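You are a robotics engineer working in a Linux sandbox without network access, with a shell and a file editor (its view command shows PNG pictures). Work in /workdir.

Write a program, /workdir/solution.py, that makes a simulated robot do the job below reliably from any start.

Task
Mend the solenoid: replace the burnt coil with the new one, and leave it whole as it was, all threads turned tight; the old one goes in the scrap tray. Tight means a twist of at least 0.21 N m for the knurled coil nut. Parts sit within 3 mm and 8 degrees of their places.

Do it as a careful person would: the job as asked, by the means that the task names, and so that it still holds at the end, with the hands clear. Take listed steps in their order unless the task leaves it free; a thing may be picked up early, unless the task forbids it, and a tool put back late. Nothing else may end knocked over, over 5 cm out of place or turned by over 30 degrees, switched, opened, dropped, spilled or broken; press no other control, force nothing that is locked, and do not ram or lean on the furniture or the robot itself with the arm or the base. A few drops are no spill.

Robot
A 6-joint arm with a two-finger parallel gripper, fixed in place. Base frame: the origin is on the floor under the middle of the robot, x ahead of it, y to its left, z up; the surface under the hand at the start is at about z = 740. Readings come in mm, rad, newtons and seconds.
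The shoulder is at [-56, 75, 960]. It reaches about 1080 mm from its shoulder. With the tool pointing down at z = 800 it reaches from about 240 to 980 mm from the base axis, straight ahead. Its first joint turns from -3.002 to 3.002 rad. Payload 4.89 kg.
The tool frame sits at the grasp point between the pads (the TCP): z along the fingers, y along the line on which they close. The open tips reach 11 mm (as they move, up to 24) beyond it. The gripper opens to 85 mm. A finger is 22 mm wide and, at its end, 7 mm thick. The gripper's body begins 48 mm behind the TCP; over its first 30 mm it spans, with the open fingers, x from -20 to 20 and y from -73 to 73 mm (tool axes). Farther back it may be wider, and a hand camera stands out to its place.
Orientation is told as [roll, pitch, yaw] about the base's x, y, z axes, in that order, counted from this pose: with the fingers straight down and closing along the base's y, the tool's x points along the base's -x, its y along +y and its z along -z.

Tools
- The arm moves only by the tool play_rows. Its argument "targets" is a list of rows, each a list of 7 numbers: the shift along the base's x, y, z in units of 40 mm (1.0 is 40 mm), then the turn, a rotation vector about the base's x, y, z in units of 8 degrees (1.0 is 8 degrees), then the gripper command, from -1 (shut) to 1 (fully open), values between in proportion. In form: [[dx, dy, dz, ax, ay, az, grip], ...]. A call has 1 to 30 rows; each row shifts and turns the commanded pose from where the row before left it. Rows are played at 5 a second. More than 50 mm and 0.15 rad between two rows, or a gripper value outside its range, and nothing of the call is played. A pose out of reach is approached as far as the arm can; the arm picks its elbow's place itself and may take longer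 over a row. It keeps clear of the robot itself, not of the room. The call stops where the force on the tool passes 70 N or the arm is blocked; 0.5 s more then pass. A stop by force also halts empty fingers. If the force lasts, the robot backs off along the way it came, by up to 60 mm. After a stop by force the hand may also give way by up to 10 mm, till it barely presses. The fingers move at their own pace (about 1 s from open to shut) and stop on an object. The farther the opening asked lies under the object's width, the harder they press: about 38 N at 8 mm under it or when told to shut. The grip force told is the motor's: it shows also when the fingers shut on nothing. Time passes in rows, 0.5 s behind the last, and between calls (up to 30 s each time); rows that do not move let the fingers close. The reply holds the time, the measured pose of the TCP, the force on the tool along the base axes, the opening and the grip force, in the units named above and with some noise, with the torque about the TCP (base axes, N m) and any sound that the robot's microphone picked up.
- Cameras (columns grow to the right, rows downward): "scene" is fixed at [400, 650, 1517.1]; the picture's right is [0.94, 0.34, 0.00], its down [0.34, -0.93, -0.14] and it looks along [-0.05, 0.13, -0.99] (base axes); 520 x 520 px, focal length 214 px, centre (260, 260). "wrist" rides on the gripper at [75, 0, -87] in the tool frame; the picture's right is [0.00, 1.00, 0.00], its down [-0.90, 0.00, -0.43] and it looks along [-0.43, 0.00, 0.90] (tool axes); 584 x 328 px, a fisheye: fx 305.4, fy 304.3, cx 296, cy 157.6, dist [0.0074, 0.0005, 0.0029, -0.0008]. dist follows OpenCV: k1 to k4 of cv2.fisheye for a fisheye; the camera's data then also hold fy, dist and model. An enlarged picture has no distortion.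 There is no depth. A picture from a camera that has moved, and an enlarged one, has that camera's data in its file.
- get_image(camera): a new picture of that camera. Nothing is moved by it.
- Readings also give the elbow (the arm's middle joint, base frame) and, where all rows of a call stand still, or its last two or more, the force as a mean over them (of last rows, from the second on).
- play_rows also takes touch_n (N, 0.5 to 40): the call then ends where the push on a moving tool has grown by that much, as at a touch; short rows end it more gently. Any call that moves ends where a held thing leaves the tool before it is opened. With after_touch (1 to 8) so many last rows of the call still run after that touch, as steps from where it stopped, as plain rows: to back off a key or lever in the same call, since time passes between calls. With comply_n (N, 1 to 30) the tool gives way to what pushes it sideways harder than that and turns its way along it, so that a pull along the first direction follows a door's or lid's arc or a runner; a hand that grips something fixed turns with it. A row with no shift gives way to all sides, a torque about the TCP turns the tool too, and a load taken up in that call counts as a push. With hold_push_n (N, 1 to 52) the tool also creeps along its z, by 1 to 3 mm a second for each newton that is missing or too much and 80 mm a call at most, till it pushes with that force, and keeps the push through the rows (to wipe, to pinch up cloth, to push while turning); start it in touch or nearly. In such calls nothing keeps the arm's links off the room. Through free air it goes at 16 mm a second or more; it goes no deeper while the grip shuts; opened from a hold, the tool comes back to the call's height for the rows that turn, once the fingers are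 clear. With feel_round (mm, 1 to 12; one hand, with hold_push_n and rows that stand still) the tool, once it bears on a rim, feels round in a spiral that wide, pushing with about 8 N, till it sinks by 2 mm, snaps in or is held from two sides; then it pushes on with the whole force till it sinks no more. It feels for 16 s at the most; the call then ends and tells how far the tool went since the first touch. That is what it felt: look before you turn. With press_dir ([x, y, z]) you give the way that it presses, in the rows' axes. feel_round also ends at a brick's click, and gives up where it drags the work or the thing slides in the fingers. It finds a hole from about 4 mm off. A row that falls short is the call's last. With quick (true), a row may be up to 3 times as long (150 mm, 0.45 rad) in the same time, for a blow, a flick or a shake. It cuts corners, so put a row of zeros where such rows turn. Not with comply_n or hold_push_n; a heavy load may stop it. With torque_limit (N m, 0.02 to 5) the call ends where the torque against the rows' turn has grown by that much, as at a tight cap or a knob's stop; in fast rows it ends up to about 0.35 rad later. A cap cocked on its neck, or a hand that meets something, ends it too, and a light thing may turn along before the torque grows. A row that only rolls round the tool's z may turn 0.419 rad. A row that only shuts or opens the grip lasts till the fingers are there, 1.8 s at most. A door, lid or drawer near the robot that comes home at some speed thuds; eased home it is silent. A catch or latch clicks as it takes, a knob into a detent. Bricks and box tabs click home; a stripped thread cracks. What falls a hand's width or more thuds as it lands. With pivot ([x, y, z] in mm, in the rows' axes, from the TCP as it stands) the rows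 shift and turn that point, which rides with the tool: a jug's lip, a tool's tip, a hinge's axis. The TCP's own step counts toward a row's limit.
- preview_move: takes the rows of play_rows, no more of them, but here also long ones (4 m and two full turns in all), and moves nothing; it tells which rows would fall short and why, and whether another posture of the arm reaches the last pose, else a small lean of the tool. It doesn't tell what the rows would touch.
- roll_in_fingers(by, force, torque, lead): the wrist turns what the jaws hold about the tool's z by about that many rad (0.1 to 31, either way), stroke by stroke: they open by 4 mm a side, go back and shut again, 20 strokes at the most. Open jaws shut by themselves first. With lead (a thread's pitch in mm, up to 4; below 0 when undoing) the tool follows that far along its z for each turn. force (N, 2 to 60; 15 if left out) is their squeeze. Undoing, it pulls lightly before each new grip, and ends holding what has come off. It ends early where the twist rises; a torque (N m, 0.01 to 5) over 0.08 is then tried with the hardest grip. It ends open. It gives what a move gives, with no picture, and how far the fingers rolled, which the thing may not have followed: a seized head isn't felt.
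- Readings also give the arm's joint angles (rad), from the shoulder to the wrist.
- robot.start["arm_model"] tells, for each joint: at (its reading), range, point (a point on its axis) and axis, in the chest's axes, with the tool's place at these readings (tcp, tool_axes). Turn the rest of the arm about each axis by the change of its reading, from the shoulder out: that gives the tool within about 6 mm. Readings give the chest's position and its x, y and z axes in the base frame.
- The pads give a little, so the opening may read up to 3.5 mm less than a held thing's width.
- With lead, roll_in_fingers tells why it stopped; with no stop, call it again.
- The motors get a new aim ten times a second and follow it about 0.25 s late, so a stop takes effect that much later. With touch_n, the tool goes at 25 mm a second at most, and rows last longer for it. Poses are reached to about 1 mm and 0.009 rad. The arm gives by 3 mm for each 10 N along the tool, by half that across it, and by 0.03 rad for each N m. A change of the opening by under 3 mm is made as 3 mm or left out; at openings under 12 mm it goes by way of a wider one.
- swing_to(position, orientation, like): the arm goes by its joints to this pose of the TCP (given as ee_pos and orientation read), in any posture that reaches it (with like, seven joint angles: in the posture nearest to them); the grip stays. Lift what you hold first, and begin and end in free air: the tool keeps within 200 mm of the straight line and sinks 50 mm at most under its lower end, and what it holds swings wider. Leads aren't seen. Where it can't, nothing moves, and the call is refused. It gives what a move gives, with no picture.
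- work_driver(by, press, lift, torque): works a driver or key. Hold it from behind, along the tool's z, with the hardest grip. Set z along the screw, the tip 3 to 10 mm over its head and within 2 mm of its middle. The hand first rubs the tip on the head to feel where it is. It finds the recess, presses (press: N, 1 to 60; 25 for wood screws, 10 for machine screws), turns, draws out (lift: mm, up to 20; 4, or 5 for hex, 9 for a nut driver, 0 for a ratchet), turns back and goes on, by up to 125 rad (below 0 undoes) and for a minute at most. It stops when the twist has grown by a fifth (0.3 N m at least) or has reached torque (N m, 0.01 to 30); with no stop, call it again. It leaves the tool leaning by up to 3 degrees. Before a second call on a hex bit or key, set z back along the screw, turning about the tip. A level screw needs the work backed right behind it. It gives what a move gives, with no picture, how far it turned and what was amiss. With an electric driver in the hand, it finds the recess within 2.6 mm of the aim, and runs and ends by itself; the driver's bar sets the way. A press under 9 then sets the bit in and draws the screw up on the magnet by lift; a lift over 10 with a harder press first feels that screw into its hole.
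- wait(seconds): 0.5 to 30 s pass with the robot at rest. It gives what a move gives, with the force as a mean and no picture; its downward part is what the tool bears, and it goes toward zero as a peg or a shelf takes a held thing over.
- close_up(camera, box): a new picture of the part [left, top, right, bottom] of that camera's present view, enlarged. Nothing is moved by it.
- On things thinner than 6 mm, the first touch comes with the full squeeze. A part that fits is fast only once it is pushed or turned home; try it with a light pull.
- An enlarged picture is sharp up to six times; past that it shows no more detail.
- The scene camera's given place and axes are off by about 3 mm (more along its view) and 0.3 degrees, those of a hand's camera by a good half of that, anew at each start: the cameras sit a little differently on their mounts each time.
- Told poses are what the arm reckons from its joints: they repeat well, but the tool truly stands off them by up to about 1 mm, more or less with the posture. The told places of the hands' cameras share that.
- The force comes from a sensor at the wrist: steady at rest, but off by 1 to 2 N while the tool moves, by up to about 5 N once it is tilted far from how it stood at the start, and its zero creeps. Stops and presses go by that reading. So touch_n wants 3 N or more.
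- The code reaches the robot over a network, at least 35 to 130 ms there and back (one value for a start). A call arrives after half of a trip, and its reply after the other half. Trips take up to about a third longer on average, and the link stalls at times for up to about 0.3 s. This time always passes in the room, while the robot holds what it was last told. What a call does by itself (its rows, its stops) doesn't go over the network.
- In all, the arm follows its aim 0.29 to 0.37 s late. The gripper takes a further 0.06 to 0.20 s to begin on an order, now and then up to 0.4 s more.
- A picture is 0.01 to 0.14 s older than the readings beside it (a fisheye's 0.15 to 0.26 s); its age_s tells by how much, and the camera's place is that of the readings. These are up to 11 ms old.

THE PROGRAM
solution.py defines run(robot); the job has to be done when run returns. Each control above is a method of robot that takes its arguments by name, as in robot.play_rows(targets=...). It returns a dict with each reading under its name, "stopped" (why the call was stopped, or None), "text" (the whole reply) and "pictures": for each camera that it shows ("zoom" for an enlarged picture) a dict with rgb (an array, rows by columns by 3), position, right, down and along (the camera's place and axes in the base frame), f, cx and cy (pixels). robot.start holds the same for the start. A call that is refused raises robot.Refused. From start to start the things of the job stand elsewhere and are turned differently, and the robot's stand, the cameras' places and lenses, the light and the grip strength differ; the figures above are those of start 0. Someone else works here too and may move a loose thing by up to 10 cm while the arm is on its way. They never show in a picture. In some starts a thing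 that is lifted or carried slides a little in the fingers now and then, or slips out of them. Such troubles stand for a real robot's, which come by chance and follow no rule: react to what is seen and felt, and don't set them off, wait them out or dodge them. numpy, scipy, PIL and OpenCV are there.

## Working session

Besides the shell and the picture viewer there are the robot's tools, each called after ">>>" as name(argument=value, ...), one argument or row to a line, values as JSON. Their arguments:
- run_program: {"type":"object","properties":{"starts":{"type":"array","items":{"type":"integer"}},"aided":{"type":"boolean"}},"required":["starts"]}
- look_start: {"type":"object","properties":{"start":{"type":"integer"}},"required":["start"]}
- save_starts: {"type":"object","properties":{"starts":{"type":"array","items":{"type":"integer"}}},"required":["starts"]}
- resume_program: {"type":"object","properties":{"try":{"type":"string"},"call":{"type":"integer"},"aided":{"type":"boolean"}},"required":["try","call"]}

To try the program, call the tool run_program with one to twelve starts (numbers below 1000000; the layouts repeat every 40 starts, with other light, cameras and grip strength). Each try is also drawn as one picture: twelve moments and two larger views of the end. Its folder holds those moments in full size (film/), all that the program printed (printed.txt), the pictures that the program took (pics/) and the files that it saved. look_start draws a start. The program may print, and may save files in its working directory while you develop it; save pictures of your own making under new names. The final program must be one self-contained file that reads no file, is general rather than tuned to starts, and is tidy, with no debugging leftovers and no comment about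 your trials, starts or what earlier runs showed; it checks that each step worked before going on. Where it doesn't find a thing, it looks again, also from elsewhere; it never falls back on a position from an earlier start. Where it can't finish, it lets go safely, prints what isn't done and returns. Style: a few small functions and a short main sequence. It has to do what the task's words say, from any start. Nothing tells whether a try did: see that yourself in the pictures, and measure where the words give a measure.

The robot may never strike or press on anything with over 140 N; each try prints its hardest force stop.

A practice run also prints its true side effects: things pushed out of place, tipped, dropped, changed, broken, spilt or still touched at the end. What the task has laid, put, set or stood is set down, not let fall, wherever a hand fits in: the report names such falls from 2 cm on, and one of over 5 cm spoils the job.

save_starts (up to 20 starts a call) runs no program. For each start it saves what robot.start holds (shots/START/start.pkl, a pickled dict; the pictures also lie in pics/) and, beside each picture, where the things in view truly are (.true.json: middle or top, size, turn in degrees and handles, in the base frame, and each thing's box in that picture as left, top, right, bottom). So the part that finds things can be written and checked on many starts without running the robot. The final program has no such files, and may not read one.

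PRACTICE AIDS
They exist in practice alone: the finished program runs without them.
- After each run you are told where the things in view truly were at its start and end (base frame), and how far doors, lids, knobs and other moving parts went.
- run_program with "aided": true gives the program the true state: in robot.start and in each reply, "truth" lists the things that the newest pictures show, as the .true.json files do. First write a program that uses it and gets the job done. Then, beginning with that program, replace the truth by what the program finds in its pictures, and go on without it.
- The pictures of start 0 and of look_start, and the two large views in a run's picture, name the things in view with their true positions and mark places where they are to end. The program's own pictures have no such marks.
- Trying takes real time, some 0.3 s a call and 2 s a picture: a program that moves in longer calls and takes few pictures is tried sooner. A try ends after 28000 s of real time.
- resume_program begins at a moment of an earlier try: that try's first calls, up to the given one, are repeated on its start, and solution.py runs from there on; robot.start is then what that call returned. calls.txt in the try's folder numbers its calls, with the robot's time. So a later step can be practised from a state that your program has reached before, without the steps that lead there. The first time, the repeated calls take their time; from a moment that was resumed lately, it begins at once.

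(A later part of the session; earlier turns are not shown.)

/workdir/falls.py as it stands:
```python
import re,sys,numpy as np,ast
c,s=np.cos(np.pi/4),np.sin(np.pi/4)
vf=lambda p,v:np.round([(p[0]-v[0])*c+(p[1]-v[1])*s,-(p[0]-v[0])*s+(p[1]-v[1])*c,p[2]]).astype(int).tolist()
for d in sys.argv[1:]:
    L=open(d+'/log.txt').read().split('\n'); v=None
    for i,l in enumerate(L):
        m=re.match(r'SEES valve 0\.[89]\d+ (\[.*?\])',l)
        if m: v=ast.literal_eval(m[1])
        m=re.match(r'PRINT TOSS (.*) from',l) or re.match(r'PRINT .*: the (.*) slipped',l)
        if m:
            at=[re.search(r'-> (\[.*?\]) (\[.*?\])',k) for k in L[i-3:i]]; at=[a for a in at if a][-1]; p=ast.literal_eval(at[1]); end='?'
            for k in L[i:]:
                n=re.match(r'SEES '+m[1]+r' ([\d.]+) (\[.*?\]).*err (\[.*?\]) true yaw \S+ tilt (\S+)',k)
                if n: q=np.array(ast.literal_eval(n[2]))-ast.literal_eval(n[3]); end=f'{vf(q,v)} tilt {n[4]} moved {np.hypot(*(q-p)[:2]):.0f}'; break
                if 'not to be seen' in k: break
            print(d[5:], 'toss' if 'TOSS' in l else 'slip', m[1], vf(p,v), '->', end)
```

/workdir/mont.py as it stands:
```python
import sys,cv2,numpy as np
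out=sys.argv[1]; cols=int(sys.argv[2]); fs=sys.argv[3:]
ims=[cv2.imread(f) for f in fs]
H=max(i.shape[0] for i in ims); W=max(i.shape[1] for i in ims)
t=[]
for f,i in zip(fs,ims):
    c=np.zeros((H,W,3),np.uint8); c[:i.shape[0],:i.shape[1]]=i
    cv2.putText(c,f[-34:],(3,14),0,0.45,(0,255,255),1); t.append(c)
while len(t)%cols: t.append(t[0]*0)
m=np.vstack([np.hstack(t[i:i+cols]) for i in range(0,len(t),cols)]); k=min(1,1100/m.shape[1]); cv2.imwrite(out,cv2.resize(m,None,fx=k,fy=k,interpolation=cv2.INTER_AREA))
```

```bash
cd /workdir && python3 falls.py runs/029*; tail -62 runs/029_start96/log.txt | cut -c1-200 | head -34; ls runs/029_start96/*.jpg | tail -3
```

```text
029_start81 toss burnt coil [-133, 64, 834] -> [-229, 145, 755] tilt 180 moved 126
029_start81 slip new coil [-104, 108, 808] -> [-80, 125, 762] tilt 0 moved 30
029_start81 slip new coil [-80, 125, 831] -> [-47, 119, 762] tilt 0 moved 33
029_start81 toss new coil [-77, 11, 941] -> [-231, 180, 762] tilt 0 moved 229
029_start81 slip new coil [1, 0, 886] -> [0, -1, 832] tilt 0 moved 1
029_start81 toss new coil [-73, 44, 934] -> [-770, 937, 27] tilt 90 moved 1133
029_start85 toss burnt coil [-90, 35, 913] -> [-216, 59, 760] tilt 90 moved 128
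029_start85 slip new coil [7, 90, 879] -> [73, 61, 766] tilt 90 moved 71
029_start85 toss new coil [-34, 76, 933] -> [174, 203, 765] tilt 0 moved 244
029_start90 toss burnt coil [-33, 139, 863] -> [11, 158, 761] tilt 90 moved 48
029_start90 toss new coil [-96, 45, 878] -> [-163, -90, 760] tilt 90 moved 151
029_start90 toss new coil [-51, 99, 854] -> [-18, 94, 766] tilt 14 moved 33
029_start90 toss new coil [-24, 145, 805] -> [-5, 154, 762] tilt 0 moved 21
029_start90 toss coil nut [-79, 4, 888] -> [-165, -13, 746] tilt 0 moved 88
029_start90 toss coil nut [-8, 93, 862] -> [31, 134, 746] tilt 0 moved 57
029_start90 toss coil nut [-138, 35, 814] -> [-169, 98, 747] tilt 180 moved 70
029_start90 toss coil nut [-137, 21, 802] -> [0, -2, 889] tilt 180 moved 139
029_start96 toss burnt coil [-86, -8, 916] -> [-104, 52, 754] tilt 90 moved 63
029_start96 toss new coil [-72, 100, 838] -> [9, 141, 774] tilt 90 moved 90
029_start96 toss new coil [-92, 116, 831] -> [-153, -4, 758] tilt 180 moved 135
029_start96 toss new coil [-78, 44, 935] -> [-249, -96, 767] tilt 90 moved 221
029_start96 toss coil nut [-74, 112, 828] -> [-67, 107, 746] tilt 0 moved 9
029_start96 toss coil nut [-38, 68, 896] -> [-232, -47, 746] tilt 0 moved 225
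029_start96 toss coil nut [-114, -1, 825] -> [-76, 0, 746] tilt 0 moved 38
 #613 close_up {'camera': 'wrist', 'box': [219, 91, 369, 240]}
SEES coil nut 0.097 [537.6, 680.4, 847.2] yaw 44.9 z-axis [0.0, 0.0, 1.0] err [53.6, 52.4, 101.2] true yaw 80.0 tilt 0 cpu 0.0
 #614 1069.0 n=1 d=[0.3, 0.2, 0.2] r=[-0.0, -0.0, -0.0]  -> [537.0, 680.1, 925.8] [0.003, 0.002, 0.73] F[0.2, -0.9, -0.9] T0.03 w85.1 g0.1 
 #615 1070.1 n=2 d=[0.0, 0.0, 0.0] r=[0.0, -0.0, -0.0]  -> [537.0, 680.1, 925.8] [0.003, 0.002, 0.73] F[0.14, -0.86, -0.88] T0.04 w85.1 g0.0 
 #616 close_up {'camera': 'wrist', 'box': [220, 90, 369, 240]}
SEES coil nut 0.097 [537.6, 680.4, 847.6] yaw 44.9 z-axis [0.0, 0.0, 1.0] err [53.6, 52.4, 101.6] true yaw 80.0 tilt 0 cpu 0.0
 #617 1071.6 n=3 d=[-51.8, -49.8, 0.2] r=[-0.0, -0.0, 0.01]  -> [485.5, 630.7, 926.5] [-0.004, -0.003, 0.738] F[-0.1, -0.2, -0.1] T0.03 w85.1 g0.0 
 #618 1072.7 n=2 d=[0.0, 0.0, 0.0] r=[0.0, 0.0, -0.0]  -> [485.5, 630.8, 926.5] [-0.004, -0.002, 0.738] F[-0.03, -0.13, -0.14] T0.04 w85.1 g0.0 
 #619 close_up {'camera': 'wrist', 'box': [251, 59, 340, 148]}
SEES coil nut 0.971 [486.0, 630.6, 744.6] yaw 6.7 z-axis [0.0, 0.0, 1.0] err [2.0, 2.6, -1.4] true yaw 80.0 tilt 0 cpu 0.6
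 #621 1074.8 n=3 d=[0.5, 0.0, -49.7] r=[0.0, 0.0, 0.05]  -> [486.4, 630.9, 876.4] [0.004, 0.003, 0.787] F[-0.1, -0.7, -0.4] T0.05 w40.3 g0.0 
 #622 1076.0 n=2 d=[0.0, 0.0, 0.0] r=[0.0, 0.0, 0.0]  -> [486.2, 630.7, 876.9] [0.004, 0.003, 0.787] F[-0.17, -0.76, -0.26] T0.04 w40.3 g0.1 
 #623 close_up {'camera': 'wrist', 'box': [241, 68, 347, 174]}
SEES coil nut 0.972 [485.6, 630.3, 745.6] yaw 13.8 z-axis [0.0, 0.0, 1.0] err [1.6, 2.3, -0.4] true yaw 80.0 tilt 0 cpu 0.0
 #625 1077.2 n=1 d=[-0.6, -0.4, -3.0] r=[-0.0, -0.0, -0.0]  -> [485.9, 629.6, 873.8] [-0.003, 0.0, 0.786] F[0.2, -0.5, -0.6] T0.04 w40.3 g0.0 
 #626 1082.4 n=22 d=[-0.1, 0.2, -108.1] r=[0.0, 0.0, -0.0] {'touch_n': 6} -> [486.0, 630.9, 771.2] [-0.004, -0.005, 0.787] F[-0.5, -1.7, 1.2] T0.05 w40.3 g0.0 {'stopped in row 22': 'the force on the t
PRINT seat_nut: the fingers met something on their way to the coil nut
 #627 1087.4 n=11 d=[0.0, 0.0, 105.4] r=[0.0, 0.0, -0.0] {'touch_n': 25} -> [485.5, 630.0, 876.3] [-0.004, -0.002, 0.785] F[-0.3, -0.5, -0.5] T0.01 w40.3 g0.1 
 #628 1089.1 n=4 d=[51.8, 49.8, 49.6] r=[0.0, 0.0, -0.06]  -> [537.1, 680.0, 925.7] [0.002, 0.003, 0.729] F[0.0, -0.5, -0.1] T0.04 w40.3 g0.0 
 #629 1091.0 n=2 d=[0.0, 0.0, 0.0] r=[-0.0, 0.0, -0.0]  -> [537.2, 679.9, 926.2] [0.004, 0.003, 0.729] F[-0.24, -0.65, -0.19] T0.04 w85.1 g0.1 
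 #630 close_up {'camera': 'wrist', 'box': [220, 90, 369, 239]}
SEES coil nut 0.097 [537.6, 680.4, 847.8] yaw 44.9 z-axis [0.0, 0.0, 1.0] err [53.6, 52.4, 101.8] true yaw 80.0 tilt 0 cpu 0.0
 #631 1092.0 n=1 d=[0.2, 0.2, 0.1] r=[-0.0, -0.0, -0.0]  -> [537.2, 679.9, 926.2] [0.004, 0.003, 0.729] F[-0.4, -0.7, -0.3] T0.04 w85.1 g0.1 
 #632 1093.2 n=2 d=[0.0, 0.0, 0.0] r=[0.0, 0.0, -0.0]  -> [537.2, 679.9, 926.2] [0.004, 0.003, 0.729] F[-0.25, -0.64, -0.2] T0.04 w85.1 g0.0 
 #633 close_up {'camera': 'wrist', 'box': [220, 90, 369, 239]}
SEES coil nut 0.097 [537.6, 680.4, 847.8] yaw 44.9 z-axis [0.0, 0.0, 1.0] err [53.6, 52.4, 101.8] true yaw 80.0 tilt 0 cpu 0.0
 #634 1094.7 n=3 d=[-51.8, -49.8, -0.1] r=[-0.0, -0.0, 0.01]  -> [485.3, 630.4, 926.6] [-0.005, -0.002, 0.738] F[0.3, -0.6, -1.0] T0.05 w85.1 g0.1 
 #635 1095.8 n=2 d=[0.0, 0.0, 0.0] r=[0.0, 0.0, 0.0]  -> [485.4, 630.4, 926.2] [-0.005, 0.0, 0.738] F[-0.02, -0.4, -0.79] T0.05 w85.1 g0.1 
 #636 close_up {'camera': 'wrist', 'box': [251, 60, 340, 149]}
SEES coil nut 0.970 [485.7, 630.5, 744.9] yaw 16.8 z-axis [0.0, 0.0, 1.0] err [1.7, 2.5, -1.1] true yaw 80.0 tilt 0 cpu 0.6
 #638 1097.9 n=3 d=[0.3, 0.2, -49.6] r=[0.0, 0.0, 0.05]  -> [485.8, 630.6, 876.9] [0.0, -0.003, 0.782] F[0.3, -0.4, 0.0] T0.06 w39.9 g0.0 
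 #639 1099.1 n=2 d=[0.0, 0.0, 0.0] r=[0.0, -0.0, -0.0]  -> [485.9, 630.5, 877.1] [0.0, -0.003, 0.782] F[0.23, -0.47, 0.06] T0.05 w39.9 g0.0 
 #640 close_up {'camera': 'wrist', 'box': [242, 67, 348, 173]}
SEES coil nut 0.975 [485.6, 630.2, 745.9] yaw 22.3 z-axis [0.0, 0.0, 1.0] err [1.6, 2.2, -0.1] true yaw 80.0 tilt 0 cpu 0.0
runs/029_start96/s650.jpg
runs/029_start96/s653.jpg
runs/029_start96/s657.jpg
```

```bash
cd /workdir && for s in 81 85 90 96; do echo == $s; grep -E "^PRINT" runs/029_start$s/log.txt | cut -c7-70 | tr '\n' ';'; echo; done; python3 mont.py /tmp/m.png 3 $(ls runs/029_start96/*.jpg | tail -6)
```

```text
== 81
shallow by 18;TOSS burnt coil from 148 mm;shallow by 23;RECOVERED 61;shallow by 14;toss: the new coil slipped out of the fingers;shallow by 23;toss: the new coil slipped out of the fingers;toss: the new coil is no longer there;shallow by 16;TOSS new coil from 77 mm;shallow by 17;RECOVERED 75;shallow by 22;toss: the new coil slipped out of the fingers;shallow by 17;TOSS new coil from 85 mm;fit_new_coil: the new coil is not to be seen;fit_new_coil: the new coil is not to be seen;fit_new_coil: the new coil is not to be seen;fit_new_coil: the new coil is not to be seen;LOST 202;calls 481 time 815.7;
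== 85
shallow by 18;TOSS burnt coil from 96 mm;shallow by 23;RECOVERED 68;shallow by 14;toss: the new coil slipped out of the fingers;toss: the new coil is no longer there;shallow by 23;toss: the fingers missed the new coil;shallow by 16;TOSS new coil from 85 mm;fit_new_coil: the place is out of reach;fit_new_coil: the place is out of reach;fit_new_coil: the new coil is not to be seen;fit_new_coil: the new coil is not to be seen;fit_new_coil: the place is out of reach;fit_new_coil: the place is out of reach;LOST 445;calls 616 time 940.0;
== 90
shallow by 18;TOSS burnt coil from 145 mm;shallow by 23;scrap_old_coil: the fingers missed the burnt coil;shallow by 14;RECOVERED 88;shallow by 23;TOSS new coil from 108 mm;shallow by 16;shallow by 17;shallow by 22;shallow by 17;RECOVERED 160;shallow by 19;toss: the arm fell short of its aim;shallow by 12;toss: the arm fell short of its aim;shallow by 21;TOSS new coil from 114 mm;shallow by 18;shallow by 16;RECOVERED 79;shallow by 21;toss: the arm fell short of its aim;shallow by 16;TOSS new coil from 148 mm;shallow by 17;RECOVERED 46;TOSS coil nut from 81 mm;RECOVERED 47;TOSS coil nut from 95 mm;RECOVERED 47;TOSS coil nut from 144 mm;RECOVERED 47;toss: the arm fell short of its aim;TOSS coil nut from 141 mm;RECOVERED 37;calls 678 time 1204.7;
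== 96
shallow by 18;TOSS burnt coil from 85 mm;shallow by 23;RECOVERED 63;shallow by 14;TOSS new coil from 123 mm;shallow by 23;shallow by 16;RECOVERED 96;shallow by 17;TOSS new coil from 148 mm;shallow by 22;shallow by 17;shallow by 19;RECOVERED 129;shallow by 12;TOSS new coil from 89 mm;shallow by 21;shallow by 18;RECOVERED 124;TOSS coil nut from 134 mm;RECOVERED 37;TOSS coil nut from 78 mm;RECOVERED 99;TOSS coil nut from 112 mm;seat_nut: the fingers met something on their way to the coil nut;seat_nut: the fingers met something on their way to the coil nut;seat_nut: the fingers met something on their way to the coil nut;seat_nut: the fingers met something on their way to the coil nut;LOST 99;calls 662 time 1136.7;
```

View /tmp/m.png

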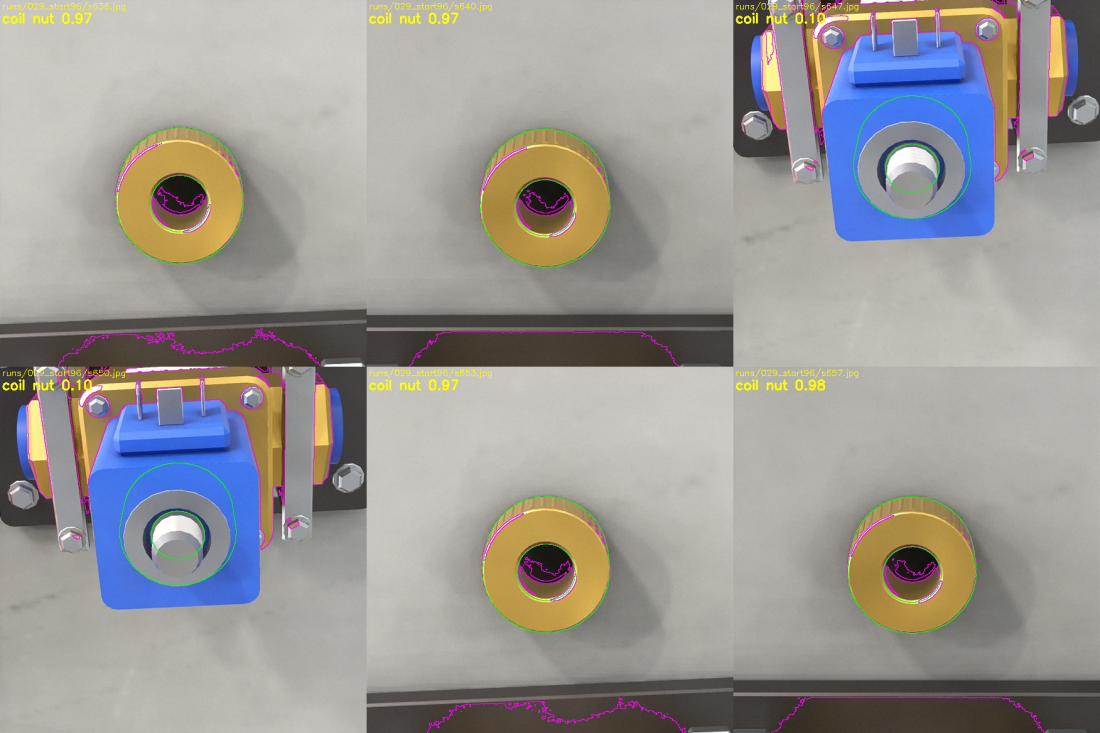

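```bash
cd /workdir && cat build.sh && cat src/a_geometry.py src/b_vision.py
```

```text
#!/bin/sh
cd /workdir; cat src/a_geometry.py src/b_vision.py src/c_hand.py src/d_bench.py src/e_job.py "$@" > solution.py; python3 -m py_compile solution.py && wc -l solution.py
"""Replace the burnt coil of a solenoid valve. Lengths are in mm, angles in rad, poses are 4 x 4 matrices."""
from dataclasses import dataclass

import cv2
import numpy as np
from numpy.linalg import inv, norm
from scipy.spatial.transform import Rotation

X, Y, Z = np.eye(3)
QUARTER = np.pi / 2


class Trouble(Exception):
    """A move did not turn out as it should."""


def turn(vector):
    return Rotation.from_rotvec(vector).as_matrix()


def rotvec(matrix):
    return Rotation.from_matrix(matrix[:3, :3]).as_rotvec()


def pose(origin, axes=np.eye(3)):
    frame = np.eye(4)
    frame[:3, :3], frame[:3, 3] = axes[:3, :3], origin
    return frame


def level(origin, yaw):
    return pose(origin, turn(yaw * Z))


def place(frame):
    return frame[:3, 3]


def carried(frame, points):
    return np.asarray(points, float) @ frame[:3, :3].T + place(frame)


def nudged(frame, shift, swing=(0, 0, 0)):
    return pose(place(frame) + shift, turn(swing) @ frame[:3, :3])


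def at_height(point, z):
    return np.array([point[0], point[1], z], float)


def bearing(vector):
    return np.arctan2(vector[1], vector[0])


def wrapped(angle):
    return (angle + np.pi) % (2 * np.pi) - np.pi


def circle(radius, z, count=32):
    angles = np.linspace(0, 2 * np.pi, count, endpoint=False)
    return np.c_[radius * np.cos(angles), radius * np.sin(angles), np.full(count, z)]


def box(xs, ys, zs):
    return np.stack(np.meshgrid(xs, ys, zs), -1).reshape(-1, 3).astype(float)


# A shape is a list of convex patches: points, share of the part's colour (0.5: either way), the way it faces.
NUT = [(np.vstack([circle(r, z) for r, z in ((13.4, -6.5), (14.15, -5.8), (14.15, 5.8), (13.4, 6.5))]), 1, None),
       (circle(6.4, 6.5), 0.5, Z), (circle(6.4, -6.5), 0.5, -Z)]
COIL = [(box((-34, -24), (-9, 9), (-8, 12)), 0, None),
        (box((-24.3, -19), (-13.6, 13.6), (-12, 15.7)), 1, None),
        (np.vstack([circle(4, 0, 16) + corner for corner in box((-15, 15), (-16, 16), (-22, 22))]), 1, None),
        (circle(12.8, 22), 0, Z), (circle(7.5, 22), 0.5, Z), (circle(7.5, -22), 0.5, -Z),
        (box((-13.3, 13.3), [20], (-7, 11.7)), 0, Y), (box((-13.3, 13.3), [-20], (-7, 11.7)), 0, -Y)]
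TRAY = [(box((-65, 65), (-85, 85), (-15, 15)), 1, None)]
# Lowest hue, highest hue, least saturation.
RED, BROWN, BRASS, BLUE = (-15, 8, 0.35), (8, 27, 0.18), (27, 62, 0.2), (210, 237, 0.37)
REACH = 1120


@dataclass(eq=False)
class Part:
    name: str
    colour: tuple
    shape: list
    free: tuple  # which of x, y, z and the turns about them a picture can tell
    rests: tuple = (0 * Z,)  # turns from upright that it can lie in
    least: float = 0.8  # the fit that counts as seeing it
    sag: float = 0  # how far it can slide down in the fingers and still be held
    bulk: np.ndarray = None  # points to keep clear of, if not those of its shape
    at: np.ndarray = None

    def __post_init__(self):
        self.points = np.vstack([points for points, _, _ in self.shape])
        self.radius = norm(self.points, axis=1).max()

    def lowest(self, at):
        return carried(at, self.points)[:, 2].min()

    def resting(self, spot, axes):
        at = pose(spot, axes)
        return nudged(at, (spot[2] - self.lowest(at)) * Z)

    def ways_to_lie(self, spot):
        return [self.resting(spot, turn(k * QUARTER / 2 * Z) @ turn(rest)) for rest in self.rests for k in range(8)]

    def upright(self):
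        return self.at[2, 2] > 0.8


class View:
    """A picture with its camera; white is the colour of the bench top in it."""

    def __init__(self, picture, white=None, offset=0):
        self.picture = picture
        self.axes = np.array([picture["right"], picture["down"], picture["along"]], float)
        self.origin = np.array(picture["position"], float) + offset
        self.white = np.median(picture["rgb"], axis=(0, 1)) if white is None else white
        balanced = cv2.GaussianBlur(np.float32(picture["rgb"] / self.white), (0, 0), 1.0)
        self.hsv = cv2.cvtColor(balanced, cv2.COLOR_RGB2HSV)

    def pixels(self, points):
        x, y, depth = self.axes @ (np.reshape(points, (-1, 3)) - self.origin).T
        f, scale = self.picture["f"], 1 / np.maximum(depth, 1.0)
        if self.picture.get("model") == "fisheye":
            aside = np.hypot(x, y) + 1e-9
            angle = np.arctan2(aside, depth)
            scale = angle * np.polyval([*self.picture["dist"][::-1], 1], angle ** 2) / aside
        return np.c_[f * scale * x + self.picture["cx"], self.picture.get("fy", f) * scale * y + self.picture["cy"]]

    def mask(self, colour):
        hue, saturation, value = cv2.split(self.hsv)
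        low, high, least = colour
        chroma = saturation * value * ((hue - low) % 360 < high - low) * (saturation > least)
        return np.float32(chroma > np.maximum(0.04, 0.5 * cv2.dilate(chroma, np.ones((7, 7)))))

    def patches(self, part, height):
        """Places at that height with a patch of about the part's colour and size; the best first."""
        steps = np.arange(-REACH, REACH, 4)
        grid = box(steps, steps, [height])
        where = np.float32(self.pixels(grid)).reshape(len(steps), len(steps), 2)
        plan = cv2.remap(self.mask(part.colour), where, None, cv2.INTER_LINEAR)
        score = cv2.GaussianBlur(plan, (0, 0), part.radius / 8) - cv2.GaussianBlur(plan, (0, 0), part.radius / 3)
        peaks = (score > 0.08) & (score == cv2.dilate(score, np.ones((9, 9))))
        found = grid[peaks.ravel()][np.argsort(-score[peaks])]
        return [spot for spot in found if norm(spot[:2]) < REACH]

    def draw(self, shape, at):
        canvas = np.zeros(self.hsv.shape[:2], np.uint8)
        eye = carried(inv(at), self.origin)
        for points, share, facing in shape:
            if facing is None or facing @ (eye - points[0]) > 0:
                outline = cv2.convexHull(np.int32(self.pixels(carried(at, points)) * 16))
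                cv2.fillConvexPoly(canvas, outline, int(200 * share), shift=4)
        return canvas


def softened(image, blur):
    small = cv2.resize(image, None, fx=0.25, fy=0.25, interpolation=cv2.INTER_AREA)
    return cv2.GaussianBlur(np.float32(small), (0, 0), blur / 4).ravel()


def fit(view, mask, shape, at, free, blurs):
    """Shift and turn a shape till its drawing covers the mask. Gives how well it does (1 at best) and the pose."""
    def drawn(step=np.zeros(6)):
        return view.draw(shape, nudged(at, step[:3], step[3:]))

    def misfit():
        drawing = drawn()
        return (200 * mask - drawing) * (drawing != 100)

    for blur in blurs:
        steps = np.diag([1, 1, 1, 0.05, 0.05, 0.05])[list(free)] * blur / 8
        slopes = np.array([softened(drawn(step), blur) - softened(drawn(-step), blur) for step in steps]) / 2
        normal = slopes @ slopes.T
        normal += np.eye(len(steps)) * (1e-3 * normal.diagonal().mean() + 1)
        step = np.clip(np.linalg.solve(normal, slopes @ softened(misfit(), blur)), -3, 3) @ steps
        at = nudged(at, step[:3], step[3:])
    near = cv2.dilate(view.draw([(points, 1, None) for points, _, _ in shape], at), np.ones((25, 25))) > 0
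    return 1 - (np.abs(misfit())[near].sum() + 1) / (drawn().sum() + 1), at


def recognise(view, part, guesses, free):
    mask = view.mask(part.colour)
    if len(guesses) > 1:
        rough = [fit(view, mask, part.shape, guess, (0, 1, 5), (48, 32, 24, 16, 8)) for guess in guesses]
        guesses = [at for _, at in sorted(rough, key=lambda result: -result[0])[:6]]
    fine = [fit(view, mask, part.shape, guess, free, (24, 24, 16, 16, 8, 8, 8, 4, 4, 4)) for guess in guesses]
    return max(fine, key=lambda result: result[0])
```

```bash
cd /workdir && cat src/c_hand.py src/d_bench.py src/e_job.py
```

```text
FINGERTIPS = 23.5  # beyond the grasp point
WRIST_RANGE = 2.75


class Hand:
    """The gripper. In its frame the fingers point along -z and close along y, and the camera sits towards -x."""

    def __init__(self, robot):
        self.robot, self.opening, self.held, self.grip = robot, 85, None, None
        self.read(robot.start)
        self.aim = self.at
        self.skew = wrapped(robot.start["joint angles"][0] - bearing(place(self.at)))

    def read(self, reply):
        self.at = pose(reply["ee_pos"], Rotation.from_euler("xyz", reply["orientation"]).as_matrix())
        self.width, self.twist = reply["gripper_width"], reply["ft_torque"][2]

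    def middle(self, point):
        """The yaw that leaves the wrist in the middle of its range."""
        return bearing(point) + self.skew

    def coordinates(self, frame):
        """Place, tilt and yaw, the yaw counted so that the wrist stays within its range."""
        tilt, middle = Rotation.align_vectors(frame[:3, 2], Z)[0].as_rotvec(), self.middle(place(frame))
        return np.r_[place(frame), tilt, middle + wrapped(bearing(turn(-tilt) @ frame[:3, 0]) - middle)]

    def way(self, *goals, speed=150):
        """Poses from the present aim through the goals, five to the second."""
        points = [self.coordinates(self.aim)]
        for end in map(self.coordinates, goals):
            change = end - points[-1]
            count = int(max(norm(change[:3]) * 5 / speed, norm(change[3:]) / 0.135)) + 1
            points += list(np.linspace(points[-1], end, count + 1)[1:])
        return [pose(p[:3], turn(p[3:6]) @ turn(p[6] * Z)) for p in points[1:]]

    def rows(self, poses):
        return [[*(place(b) - place(a)) / 40, *np.degrees(rotvec(b @ inv(a))) / 8, self.opening / 42.5 - 1]
                for a, b in zip([self.aim] + poses, poses)]

    def move(self, *goals, speed=150, **limits):
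        """Go through the goals; True if the robot stopped on the way."""
        poses = self.way(*goals, speed=speed)
        for first in range(0, len(poses), 30):
            lot = poses[first:first + 30]
            reply = self.robot.play_rows(targets=self.rows(lot), **limits)
            self.read(reply)
            shift, swing = place(self.at) - place(lot[-1]), rotvec(self.at @ inv(lot[-1]))
            self.aim = nudged(lot[-1], shift * (1 if norm(shift) > 1.5 else 0.3),
                              swing * (1 if norm(swing) > 0.015 else 0.3))
            if self.held:
                self.held.at = self.at @ self.grip
                if self.width < 10 or "left the tool" in (reply["stopped"] or ""):
                    name, self.held = self.held.name, None
                    self.robot.wait(seconds=4)  # till it lies still
                    raise Trouble(f"the {name} slipped out of the fingers")
            if reply["stopped"]:
                return True
            if norm(shift) > 15 or norm(swing) > 0.15:
                raise Trouble("the arm fell short of its aim")
        return False

    def rest(self):
        self.move(self.aim, self.aim)

    def lean(self, point):
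        """The turn by which the fingers have to lean outwards to reach the point from above."""
        outwards = turn(bearing(point) * Z) @ X
        for angle in np.radians([0, 3, 6, 9, 12, 16, 20, 25, 30, 36]):
            swing = angle * np.cross(outwards, Z)
            above = nudged(level(point, self.middle(point)), 65 * Z + 5 * outwards, swing)
            if "would fall short" not in self.robot.preview_move(targets=self.rows(self.way(above)[::-4][::-1])):
                return swing
        raise Trouble("the place is out of reach")

    def open(self, opening):
        self.held, self.opening = None, min(opening, 85)
        self.move(*[self.aim] * 3)

    def close_on(self, part, width):
        self.open(0)
        if not width - 9 < self.width < width + 5:
            raise Trouble(f"the fingers missed the {part.name}")

    def hold(self, part):
        if part.shape is NUT and part.upright():
            part.at = level(place(part.at), bearing(self.at[:, 0]))
        self.held, self.grip = part, inv(self.at) @ part.at


# Heights over the middle of a seated coil.
BENCH_TOP, DECK, NUT_SEATED, NUT_FREE = -92, -22, 28.5, 38.5
# Tops of the valve's plate, body and coil.
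VALVE_TOPS = np.vstack([box(np.linspace(*xs, 12), np.linspace(*ys, 18), [z]) for xs, ys, z in
                        (((-45, 45), (-75, 75), -81), ((-38, 38), (-54, 54), -24), ((-34, 19), (-20, 20), 35))])
TRAY_RIM = np.vstack([box((-65, 65), np.arange(-85, 86, 5), [15]), box(np.arange(-65, 66, 5), (-85, 85), [15])])
WORK_AREA = 500  # round the valve
COIL_UNDER_NUT = COIL + [(NUT[0][0] + NUT_SEATED * Z, 0, None)]
COIL_RESTS = (0 * X, QUARTER * X, -QUARTER * X, QUARTER * Y, -0.7 * Y, np.pi * X)


def gaps(points, hand, opening, load=None):
    """How far each point lies beside, and how far under, the fingers, knuckles, body, camera and load of a hand."""
    half = opening / 2
    blocks = [(-11, 11, half, half + 9, -FINGERTIPS), (-12, 12, half, half + 16, -2), (-18, 18, half, half + 33, 18),
              (-20, 20, 0, 68, 48), (-40, 40, 0, 45, 78), (-100, 0, 0, 30, 65)]
    if load is not None:
        blocks.append((load[:, 0].min(), load[:, 0].max(), 0, np.abs(load[:, 1]).max(), load[:, 2].min()))
    x0, x1, y0, y1, z0 = np.transpose(blocks)[..., None]
    x, y, z = carried(inv(hand), points).T
    return np.max([x0 - x, x - x1, y0 - np.abs(y), np.abs(y) - y1], axis=0), z0 - z


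class Bench:
    """What is known of the work place, and the ways to find, pick up and put down its parts."""

    def __init__(self, robot):
        self.robot, self.hand = robot, Hand(robot)
        self.tray = Part("scrap tray", RED, TRAY, (0, 1, 5), least=0.7, bulk=TRAY_RIM)
        self.valve = Part("valve", BROWN, COIL_UNDER_NUT, (0, 1, 2, 5), least=0.68, bulk=VALVE_TOPS)
        self.nut = Part("coil nut", BRASS, NUT, (0, 1, 2, 5), (0 * X, QUARTER * Y), least=0.85)
        self.old = Part("burnt coil", BROWN, COIL, range(6), COIL_RESTS, least=0.7, sag=25)
        self.new = Part("new coil", BLUE, COIL, range(6), COIL_RESTS, sag=25)
        self.top, self.camera_error, self.bumps = 740.0, np.zeros(3), [np.zeros(3)]
        self.wide, self.wide_from = View(robot.start["pictures"]["wrist"]), self.hand.at

    def from_valve(self, point):
        return np.inf if self.valve.at is None else norm((point - place(self.valve.at))[:2])

    def obstacles(self, but):
        known = [part for part in (self.valve, self.tray, self.nut, self.old, self.new) if part.at is not None]
        return np.vstack([carried(part.at, part.points if part.bulk is None else part.bulk)
                          for part in known if part is not but] + self.bumps)

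    def raised(self, frame):
        """The pose, as high as it takes to clear the bench and what stands on it; with a load, no higher."""
        hand, points = self.hand, self.obstacles(self.hand.held)
        load = carried(hand.grip, hand.held.points) if hand.held else box((-11, 11), [hand.width / 2], [-FINGERTIPS])
        lift = self.top + (25 if hand.held in (self.nut, self.new) else 55) - carried(frame, load)[:, 2].min()
        frame = nudged(frame, (lift if hand.held else max(lift, 0)) * Z)
        while True:
            aside, under = gaps(points, frame, hand.width, load - hand.held.sag * Z if hand.held else None)
            if (under + 2 * np.maximum(aside - 12, 0)).min() > 12:
                return frame
            frame = pose(place(frame) + 3 * Z, frame)

    def travel(self, *goals):
        """Go through the goals, or just above them where they lie low."""
        hand, rise = self.hand, self.raised(self.hand.aim)
        if place(rise)[2] > place(hand.aim)[2] + 4 and hand.move(rise, speed=50, touch_n=25):
            raise Trouble("the hand is caught")
        if hand.move(*map(self.raised, hand.way(*map(self.raised, goals), speed=125)), speed=240):
            raise Trouble("the arm stopped on its way")

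    def look_over(self, point, height=185, swing=0):
        spot = point * np.clip(norm(point[:2]), 380, 1000 - 0.55 * height) / norm(point[:2])
        self.travel(level(at_height(spot, self.top + height), self.hand.middle(spot) + swing))
        self.hand.opening = 85

    def sees(self, part, guesses, free=None, least=None):
        """Take a close picture of the first guess's place, and note the part's pose if it is there."""
        self.hand.rest()
        point = carried(self.wide_from @ inv(self.hand.at), place(guesses[0]))
        half = self.wide.picture["f"] * (part.radius + 25) / norm(point - self.wide.origin)
        middle, size = self.wide.pixels(point)[0], self.wide.hsv.shape[1::-1]
        corners = np.clip([middle - half, middle + half], 0, size).astype(int)
        if (corners[1] - corners[0] < half).any():
            return False
        picture = self.robot.close_up(camera="wrist", box=corners.ravel().tolist())["pictures"]["zoom"]
        view = View(picture, self.wide.white, self.hand.at[:3, :3] @ self.camera_error)
        score, at = recognise(view, part, guesses, free or part.free)
        if score < (least or part.least) or part.lowest(at) < self.top - 15:
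            return False
        part.at = at
        return True

    def ground(self, part, point):
        """What a part at that place would stand on: the valve's deck or the bench."""
        on_deck = part is self.valve or self.from_valve(point) < 30
        return at_height(point, self.top + (DECK - BENCH_TOP) * on_deck)

    def confirms(self, part):
        """Look closely at the part's last place; at a coil from the side, where its two ends differ most."""
        point = place(part.at)
        sideways = (bearing(part.at[:, 0]) - self.hand.middle(point)) % np.pi - QUARTER
        self.look_over(point, swing=0 if part in (self.tray, self.nut) else sideways)
        return self.sees(part, part.ways_to_lie(self.ground(part, point)) + [part.at])

    def survey(self, part, near):
        """The places where the part may be, by a wide picture from high over a point; the nearest first."""
        self.look_over(near, 320)
        self.hand.rest()
        picture, begun = self.robot.get_image(camera="wrist")["pictures"]["wrist"], self.valve.at is not None
        self.wide, self.wide_from = View(picture, self.wide.white if begun else None), self.hand.at
        spots = self.wide.patches(part, self.top + (DECK - BENCH_TOP) * (part is self.valve) + min(part.radius, 30) / 2)
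        spots = [spot for spot in spots if not begun or self.from_valve(spot) < WORK_AREA]
        return sorted(spots[:10], key=lambda spot: norm(spot - near))[:5]

    def find(self, part, *leads):
        """Look for the part at its last place, then from over that place or the leads, then from all round."""
        if part.at is not None and self.confirms(part):
            return
        leads = leads or [place(part.at)]
        for near in [*leads, *(leads[0] + circle(220, 0, 6))]:
            for spot in self.survey(part, near):
                if self.sees(part, part.ways_to_lie(self.ground(part, spot))) and self.confirms(part):
                    return
        raise Trouble(f"the {part.name} is not to be seen")

    def choose_grip(self, part):
        """The hand's pose and the width for a grip, and its turn from the grip that would serve best.

        That one has the camera on the terminals' side, or on the side that is to come up when the part is tipped.
        """
        x, _, z = part.at[:3, :3].T
        if part is not self.nut:
            best, costs = bearing(x if abs(x[2]) < 0.7 else -z), {0: 0, np.pi: 1, QUARTER: 4, -QUARTER: 4}
        elif part.upright():
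            best, costs = bearing(self.valve.at[:, 0]), {off: abs(off) for off in np.arange(-11, 13) * np.pi / 12}
        else:
            best, costs = bearing(z), {0: 0, np.pi: 0}
        choices, points, lean = [], self.obstacles(part), self.hand.lean(place(part.at) + 20 * Z)
        for off, cost in costs.items():
            hand = nudged(level(place(part.at), best + off), 0, lean) @ pose((20 if part is self.nut else 9) * Z)
            across = carried(inv(hand) @ part.at, part.points)[:, 1]
            hand, width = hand @ pose((across.min() + across.max()) / 2 * Y), np.ptp(across)
            if abs(wrapped(best + off - self.hand.middle(place(hand)))) < WRIST_RANGE:
                room = 3 if self.from_valve(place(hand)) < 10 else np.maximum(*gaps(points, hand, width + 12)).min()
                askew = 30 * abs(hand[2, 1])
                choices.append((min(room, 3) - cost - askew, hand, width, 0 if part is self.nut else off))
        return max(choices, key=lambda choice: choice[0])[1:]

    def pick(self, part):
        """Grip the part after a last look from just above it; gives the turn from the best grip."""
        hand = self.hand
        planned, width, _ = self.choose_grip(part)
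        hand.opening = min(width + 12, 85)
        self.travel(pose(place(hand.aim), planned), planned)
        if not (self.sees(part, [part.at]) or self.sees(part, [part.at], free=(0, 1, 5), least=0.6)):
            raise Trouble(f"the {part.name} is no longer there")
        grip, width, off = self.choose_grip(part)
        hand.opening = min(width + 12, 85)
        self.travel(grip)
        if hand.move(grip, speed=25, touch_n=6):
            raise Trouble(f"the fingers met something on their way to the {part.name}")
        hand.close_on(part, width)
        hand.hold(part)
        return off

    def lower(self, goal, touch, leeway=18):
        """Feel the way down to the goal and let go there, unless the touch comes sooner than the leeway allows."""
        hand, part = self.hand, self.hand.held
        above = pose(at_height(place(goal), place(hand.aim)[2]), goal)
        touched = hand.move(above, nudged(goal, 6 * Z), speed=25, touch_n=touch + 3)
        touched = touched or hand.move(nudged(goal, -40 * Z), speed=8, touch_n=touch)
        if not touched or place(hand.at)[2] > place(goal)[2] + part.sag + leeway:
            self.bumps.append(place(part.at))
            raise Trouble(f"the {part.name} did not come to rest where it should")
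        hand.open(hand.width + 12)

    def lay(self, spot, swing=None, tip=0.0, leeway=18):
        """Set the held part down on a spot, with the wrist turned from its middle by swing and tipped camera up."""
        hand, middle, lean = self.hand, self.hand.middle(spot), self.hand.lean(spot + 40 * Z)
        now = hand.coordinates(hand.aim)
        yaw = np.clip(now[6], middle - 2.6, middle + 2.6)
        on_the_way = turn(max(lean, now[3:6], key=norm)) @ turn(yaw * Z)
        at_the_end = turn(lean) @ turn((yaw if swing is None else middle + swing) * Z) @ turn(tip * Y)
        goals = [hand.held.resting(spot, axes @ hand.grip[:3, :3]) @ inv(hand.grip) for axes in (on_the_way, at_the_end)]
        self.travel(*goals)
        self.lower(goals[-1], 4, leeway)

    def free_spot(self, side=0.0):
        """A place with room for the held part, in front of the valve or that far round to its left."""
        points = self.obstacles(self.hand.held)
        spots = [carried(self.valve.at, turn(-(side + angle) * Z) @ (-far * X) + BENCH_TOP * Z)
                 for far in (130, 160, 190) for angle in (0, 0.35, -0.35, 0.7, -0.7)]
        return max(spots, key=lambda spot: min(norm((points - spot)[:, :2], axis=1).min(), 70))

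    def fetch(self, part):
        """Pick the part up. True if it is held ready to be fitted; else it is set down in a better way."""
        off, hand = self.pick(part), self.hand
        askew = part is self.nut and part.lowest(part.at) > self.top + 3
        square = off == 0 and hand.at[2, 2] > 0.9995 and not askew
        if square and part.upright():
            return True
        if square:
            self.lay(self.free_spot(), -1.8, np.radians(65))  # tipped this way, the hand points away from the forearm
        else:
            self.lay(self.free_spot(), off / 2)
        return False

    def put_on_valve(self, height, touch):
        hand, part = self.hand, self.hand.held
        seat = nudged(self.valve.at, height * Z)
        self.travel(pose(place(hand.aim), seat @ inv(hand.grip)), seat @ inv(hand.grip))
        seen = self.sees(part, [part.at, nudged(part.at, -0.7 * part.sag * Z)])
        hand.hold(part)
        if not seen or part.at[2, 2] < 0.985:
            raise Trouble(f"the {part.name} has turned in the fingers")
        self.lower(seat @ inv(hand.grip), touch)

    def let_go(self):
        if self.hand.held:
            self.lay(self.free_spot(), 0, leeway=np.inf)
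        elif self.hand.opening == 0:
            self.hand.open(self.hand.width + 12)


PITCH = 1.75
SWING = 2.5  # a stroke on the nut turns it by twice this
STROKE_LEAD = PITCH * SWING / np.pi
TIGHT = 0.3  # N m; 0.21 is asked for


def over_nut(bench, height, swing):
    """The hand's pose on a nut that stands so high, with the wrist turned from its middle by swing."""
    point = place(bench.valve.at) + (height + 20) * Z
    return level(point, bench.hand.middle(point) + swing)


def grip_nut(bench, height, swing):
    hand, grip = bench.hand, over_nut(bench, height, swing)
    hand.open(40)
    if place(hand.at)[2] > place(grip)[2] + 15:
        bench.travel(grip)
        if hand.move(grip, speed=25, touch_n=6):
            raise Trouble("the fingers met something on their way to the nut")
    hand.move(grip)
    hand.close_on(bench.nut, 28)


def nut_height(bench):
    """How high the nut stands on the stud; None if it is not on it."""
    bench.look_over(place(bench.valve.at))
    if bench.sees(bench.nut, [nudged(bench.valve.at, (NUT_SEATED + 5) * Z)], free=[2], least=0.6):
        return (place(bench.nut.at) - place(bench.valve.at))[2]
    return None


def snug_up(bench, zero):
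    """Turn on in small steps; True once the twist shows that the nut is tight."""
    hand, twists = bench.hand, []
    for _ in range(30):
        step = nudged(hand.aim, 0, -0.015 * Z)
        hand.move(step, step)
        twists.append(hand.twist - zero)
        if np.sum(np.array(twists) > TIGHT) >= 2 or np.sum(np.array(twists) > 0.8 * TIGHT) >= 7:
            return True
    return False


def find_parts(bench):
    """Find tray, valve and new coil; measure the valve's axis from two sides and its height by touch."""
    hand, valve, nut = bench.hand, bench.valve, bench.nut
    scene = View(bench.robot.get_image(camera="scene")["pictures"]["scene"])
    valve.at = None
    bench.find(bench.tray, *scene.patches(bench.tray, bench.top)[:3], place(hand.at))
    bench.find(valve, place(bench.tray.at))
    sights = []
    for swing in (-QUARTER, QUARTER):
        bench.travel(over_nut(bench, NUT_SEATED + 40, swing))
        if not (bench.sees(valve, [valve.at]) and bench.sees(nut, [nudged(valve.at, NUT_SEATED * Z)])):
            raise Trouble("the nut on the valve is not to be seen")
        sights.append((place(nut.at), hand.at[:3, :3], bearing(valve.at[:, 0])))
    middle = (sights[0][0] + sights[1][0]) / 2
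    hand.opening = 0
    bench.travel(level(middle, hand.middle(middle)))
    if not hand.move(nudged(hand.aim, (middle[2] + FINGERTIPS - 6 - place(hand.aim)[2]) * Z), speed=8, touch_n=3):
        raise Trouble("the nut on the valve is not to be felt")
    middle[2] = place(hand.at)[2] - FINGERTIPS - 6.5
    bench.camera_error += np.mean([(middle - seen) @ axes for seen, axes, _ in sights], axis=0)
    valve.at = level(middle - NUT_SEATED * Z, sights[0][2] + wrapped(sights[1][2] - sights[0][2]) / 2)
    bench.top, bench.old.at = place(valve.at)[2] + BENCH_TOP, valve.at
    bench.find(bench.new, place(valve.at))
    return True


def take_off_nut(bench):
    hand, height = bench.hand, nut_height(bench)
    if height is None:
        bench.find(bench.nut)
        return True
    for _ in range(13):
        grip_nut(bench, height, -SWING)
        if not hand.move(nudged(hand.aim, 8 * Z), speed=10, touch_n=8):
            bench.nut.at = nudged(hand.at, -20 * Z)
            hand.hold(bench.nut)
            bench.lay(bench.free_spot(1.2))
            return True
        height = min(height + STROKE_LEAD, NUT_FREE)
        hand.move(over_nut(bench, height, SWING))
    raise Trouble("the nut does not come off")


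def scrap_old_coil(bench):
    bench.find(bench.tray)
    bench.find(bench.old)
    inside = np.abs(carried(inv(bench.tray.at) @ bench.old.at, bench.old.points)[:, :2]) < (65, 85)
    if inside.all() and bench.old.lowest(bench.old.at) < bench.top + 10:
        return True
    bench.pick(bench.old)
    bench.lay(at_height(place(bench.tray.at), bench.top + 4))
    return False


def fit_new_coil(bench):
    bench.find(bench.new)
    error = inv(bench.valve.at) @ bench.new.at
    if norm(place(error)) < 2.8 and norm(rotvec(error)) < np.radians(6):
        return True
    if bench.fetch(bench.new):
        bench.put_on_valve(0, 10)
    return False


def put_on_nut(bench):
    hand, height = bench.hand, nut_height(bench)
    if height is None:
        bench.find(bench.nut)
        if bench.fetch(bench.nut):
            bench.put_on_valve(NUT_FREE, 4)
        return False
    zero = hand.twist
    for _ in range(13):
        grip_nut(bench, height, SWING)
        height = max(height - STROKE_LEAD, NUT_SEATED)
        if hand.move(over_nut(bench, height, 0.3 - SWING), torque_limit=0.13) and snug_up(bench, zero):
            hand.open(40)
            if (nut_height(bench) or np.inf) > NUT_SEATED + 4.5:
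                raise Trouble("the nut is stiff but not down on the coil")
            return True
    raise Trouble("the nut does not come tight")


def carry_out(bench, step):
    """Repeat a step till it sees that its work is done."""
    troubles = []
    for _ in range(30):
        try:
            bench.let_go()
            if step(bench):
                return True
        except (Trouble, bench.robot.Refused) as trouble:
            print(f"{step.__name__}: {trouble}")
            troubles.append(str(trouble))
            if troubles.count(str(trouble)) == 4 and "slipped" not in str(trouble):
                break
    return False


def withdraw(bench):
    bench.let_go()
    bench.look_over(place(bench.hand.at) * 0.8, 320)
    return True


def run(robot):
    bench = Bench(robot)
    steps = [find_parts, take_off_nut, scrap_old_coil, fit_new_coil, put_on_nut]
    while steps and carry_out(bench, steps[0]):
        steps.pop(0)
    carry_out(bench, withdraw)
    print("Not done: " + ", ".join(step.__name__ for step in steps) if steps else "The solenoid is mended.")
```

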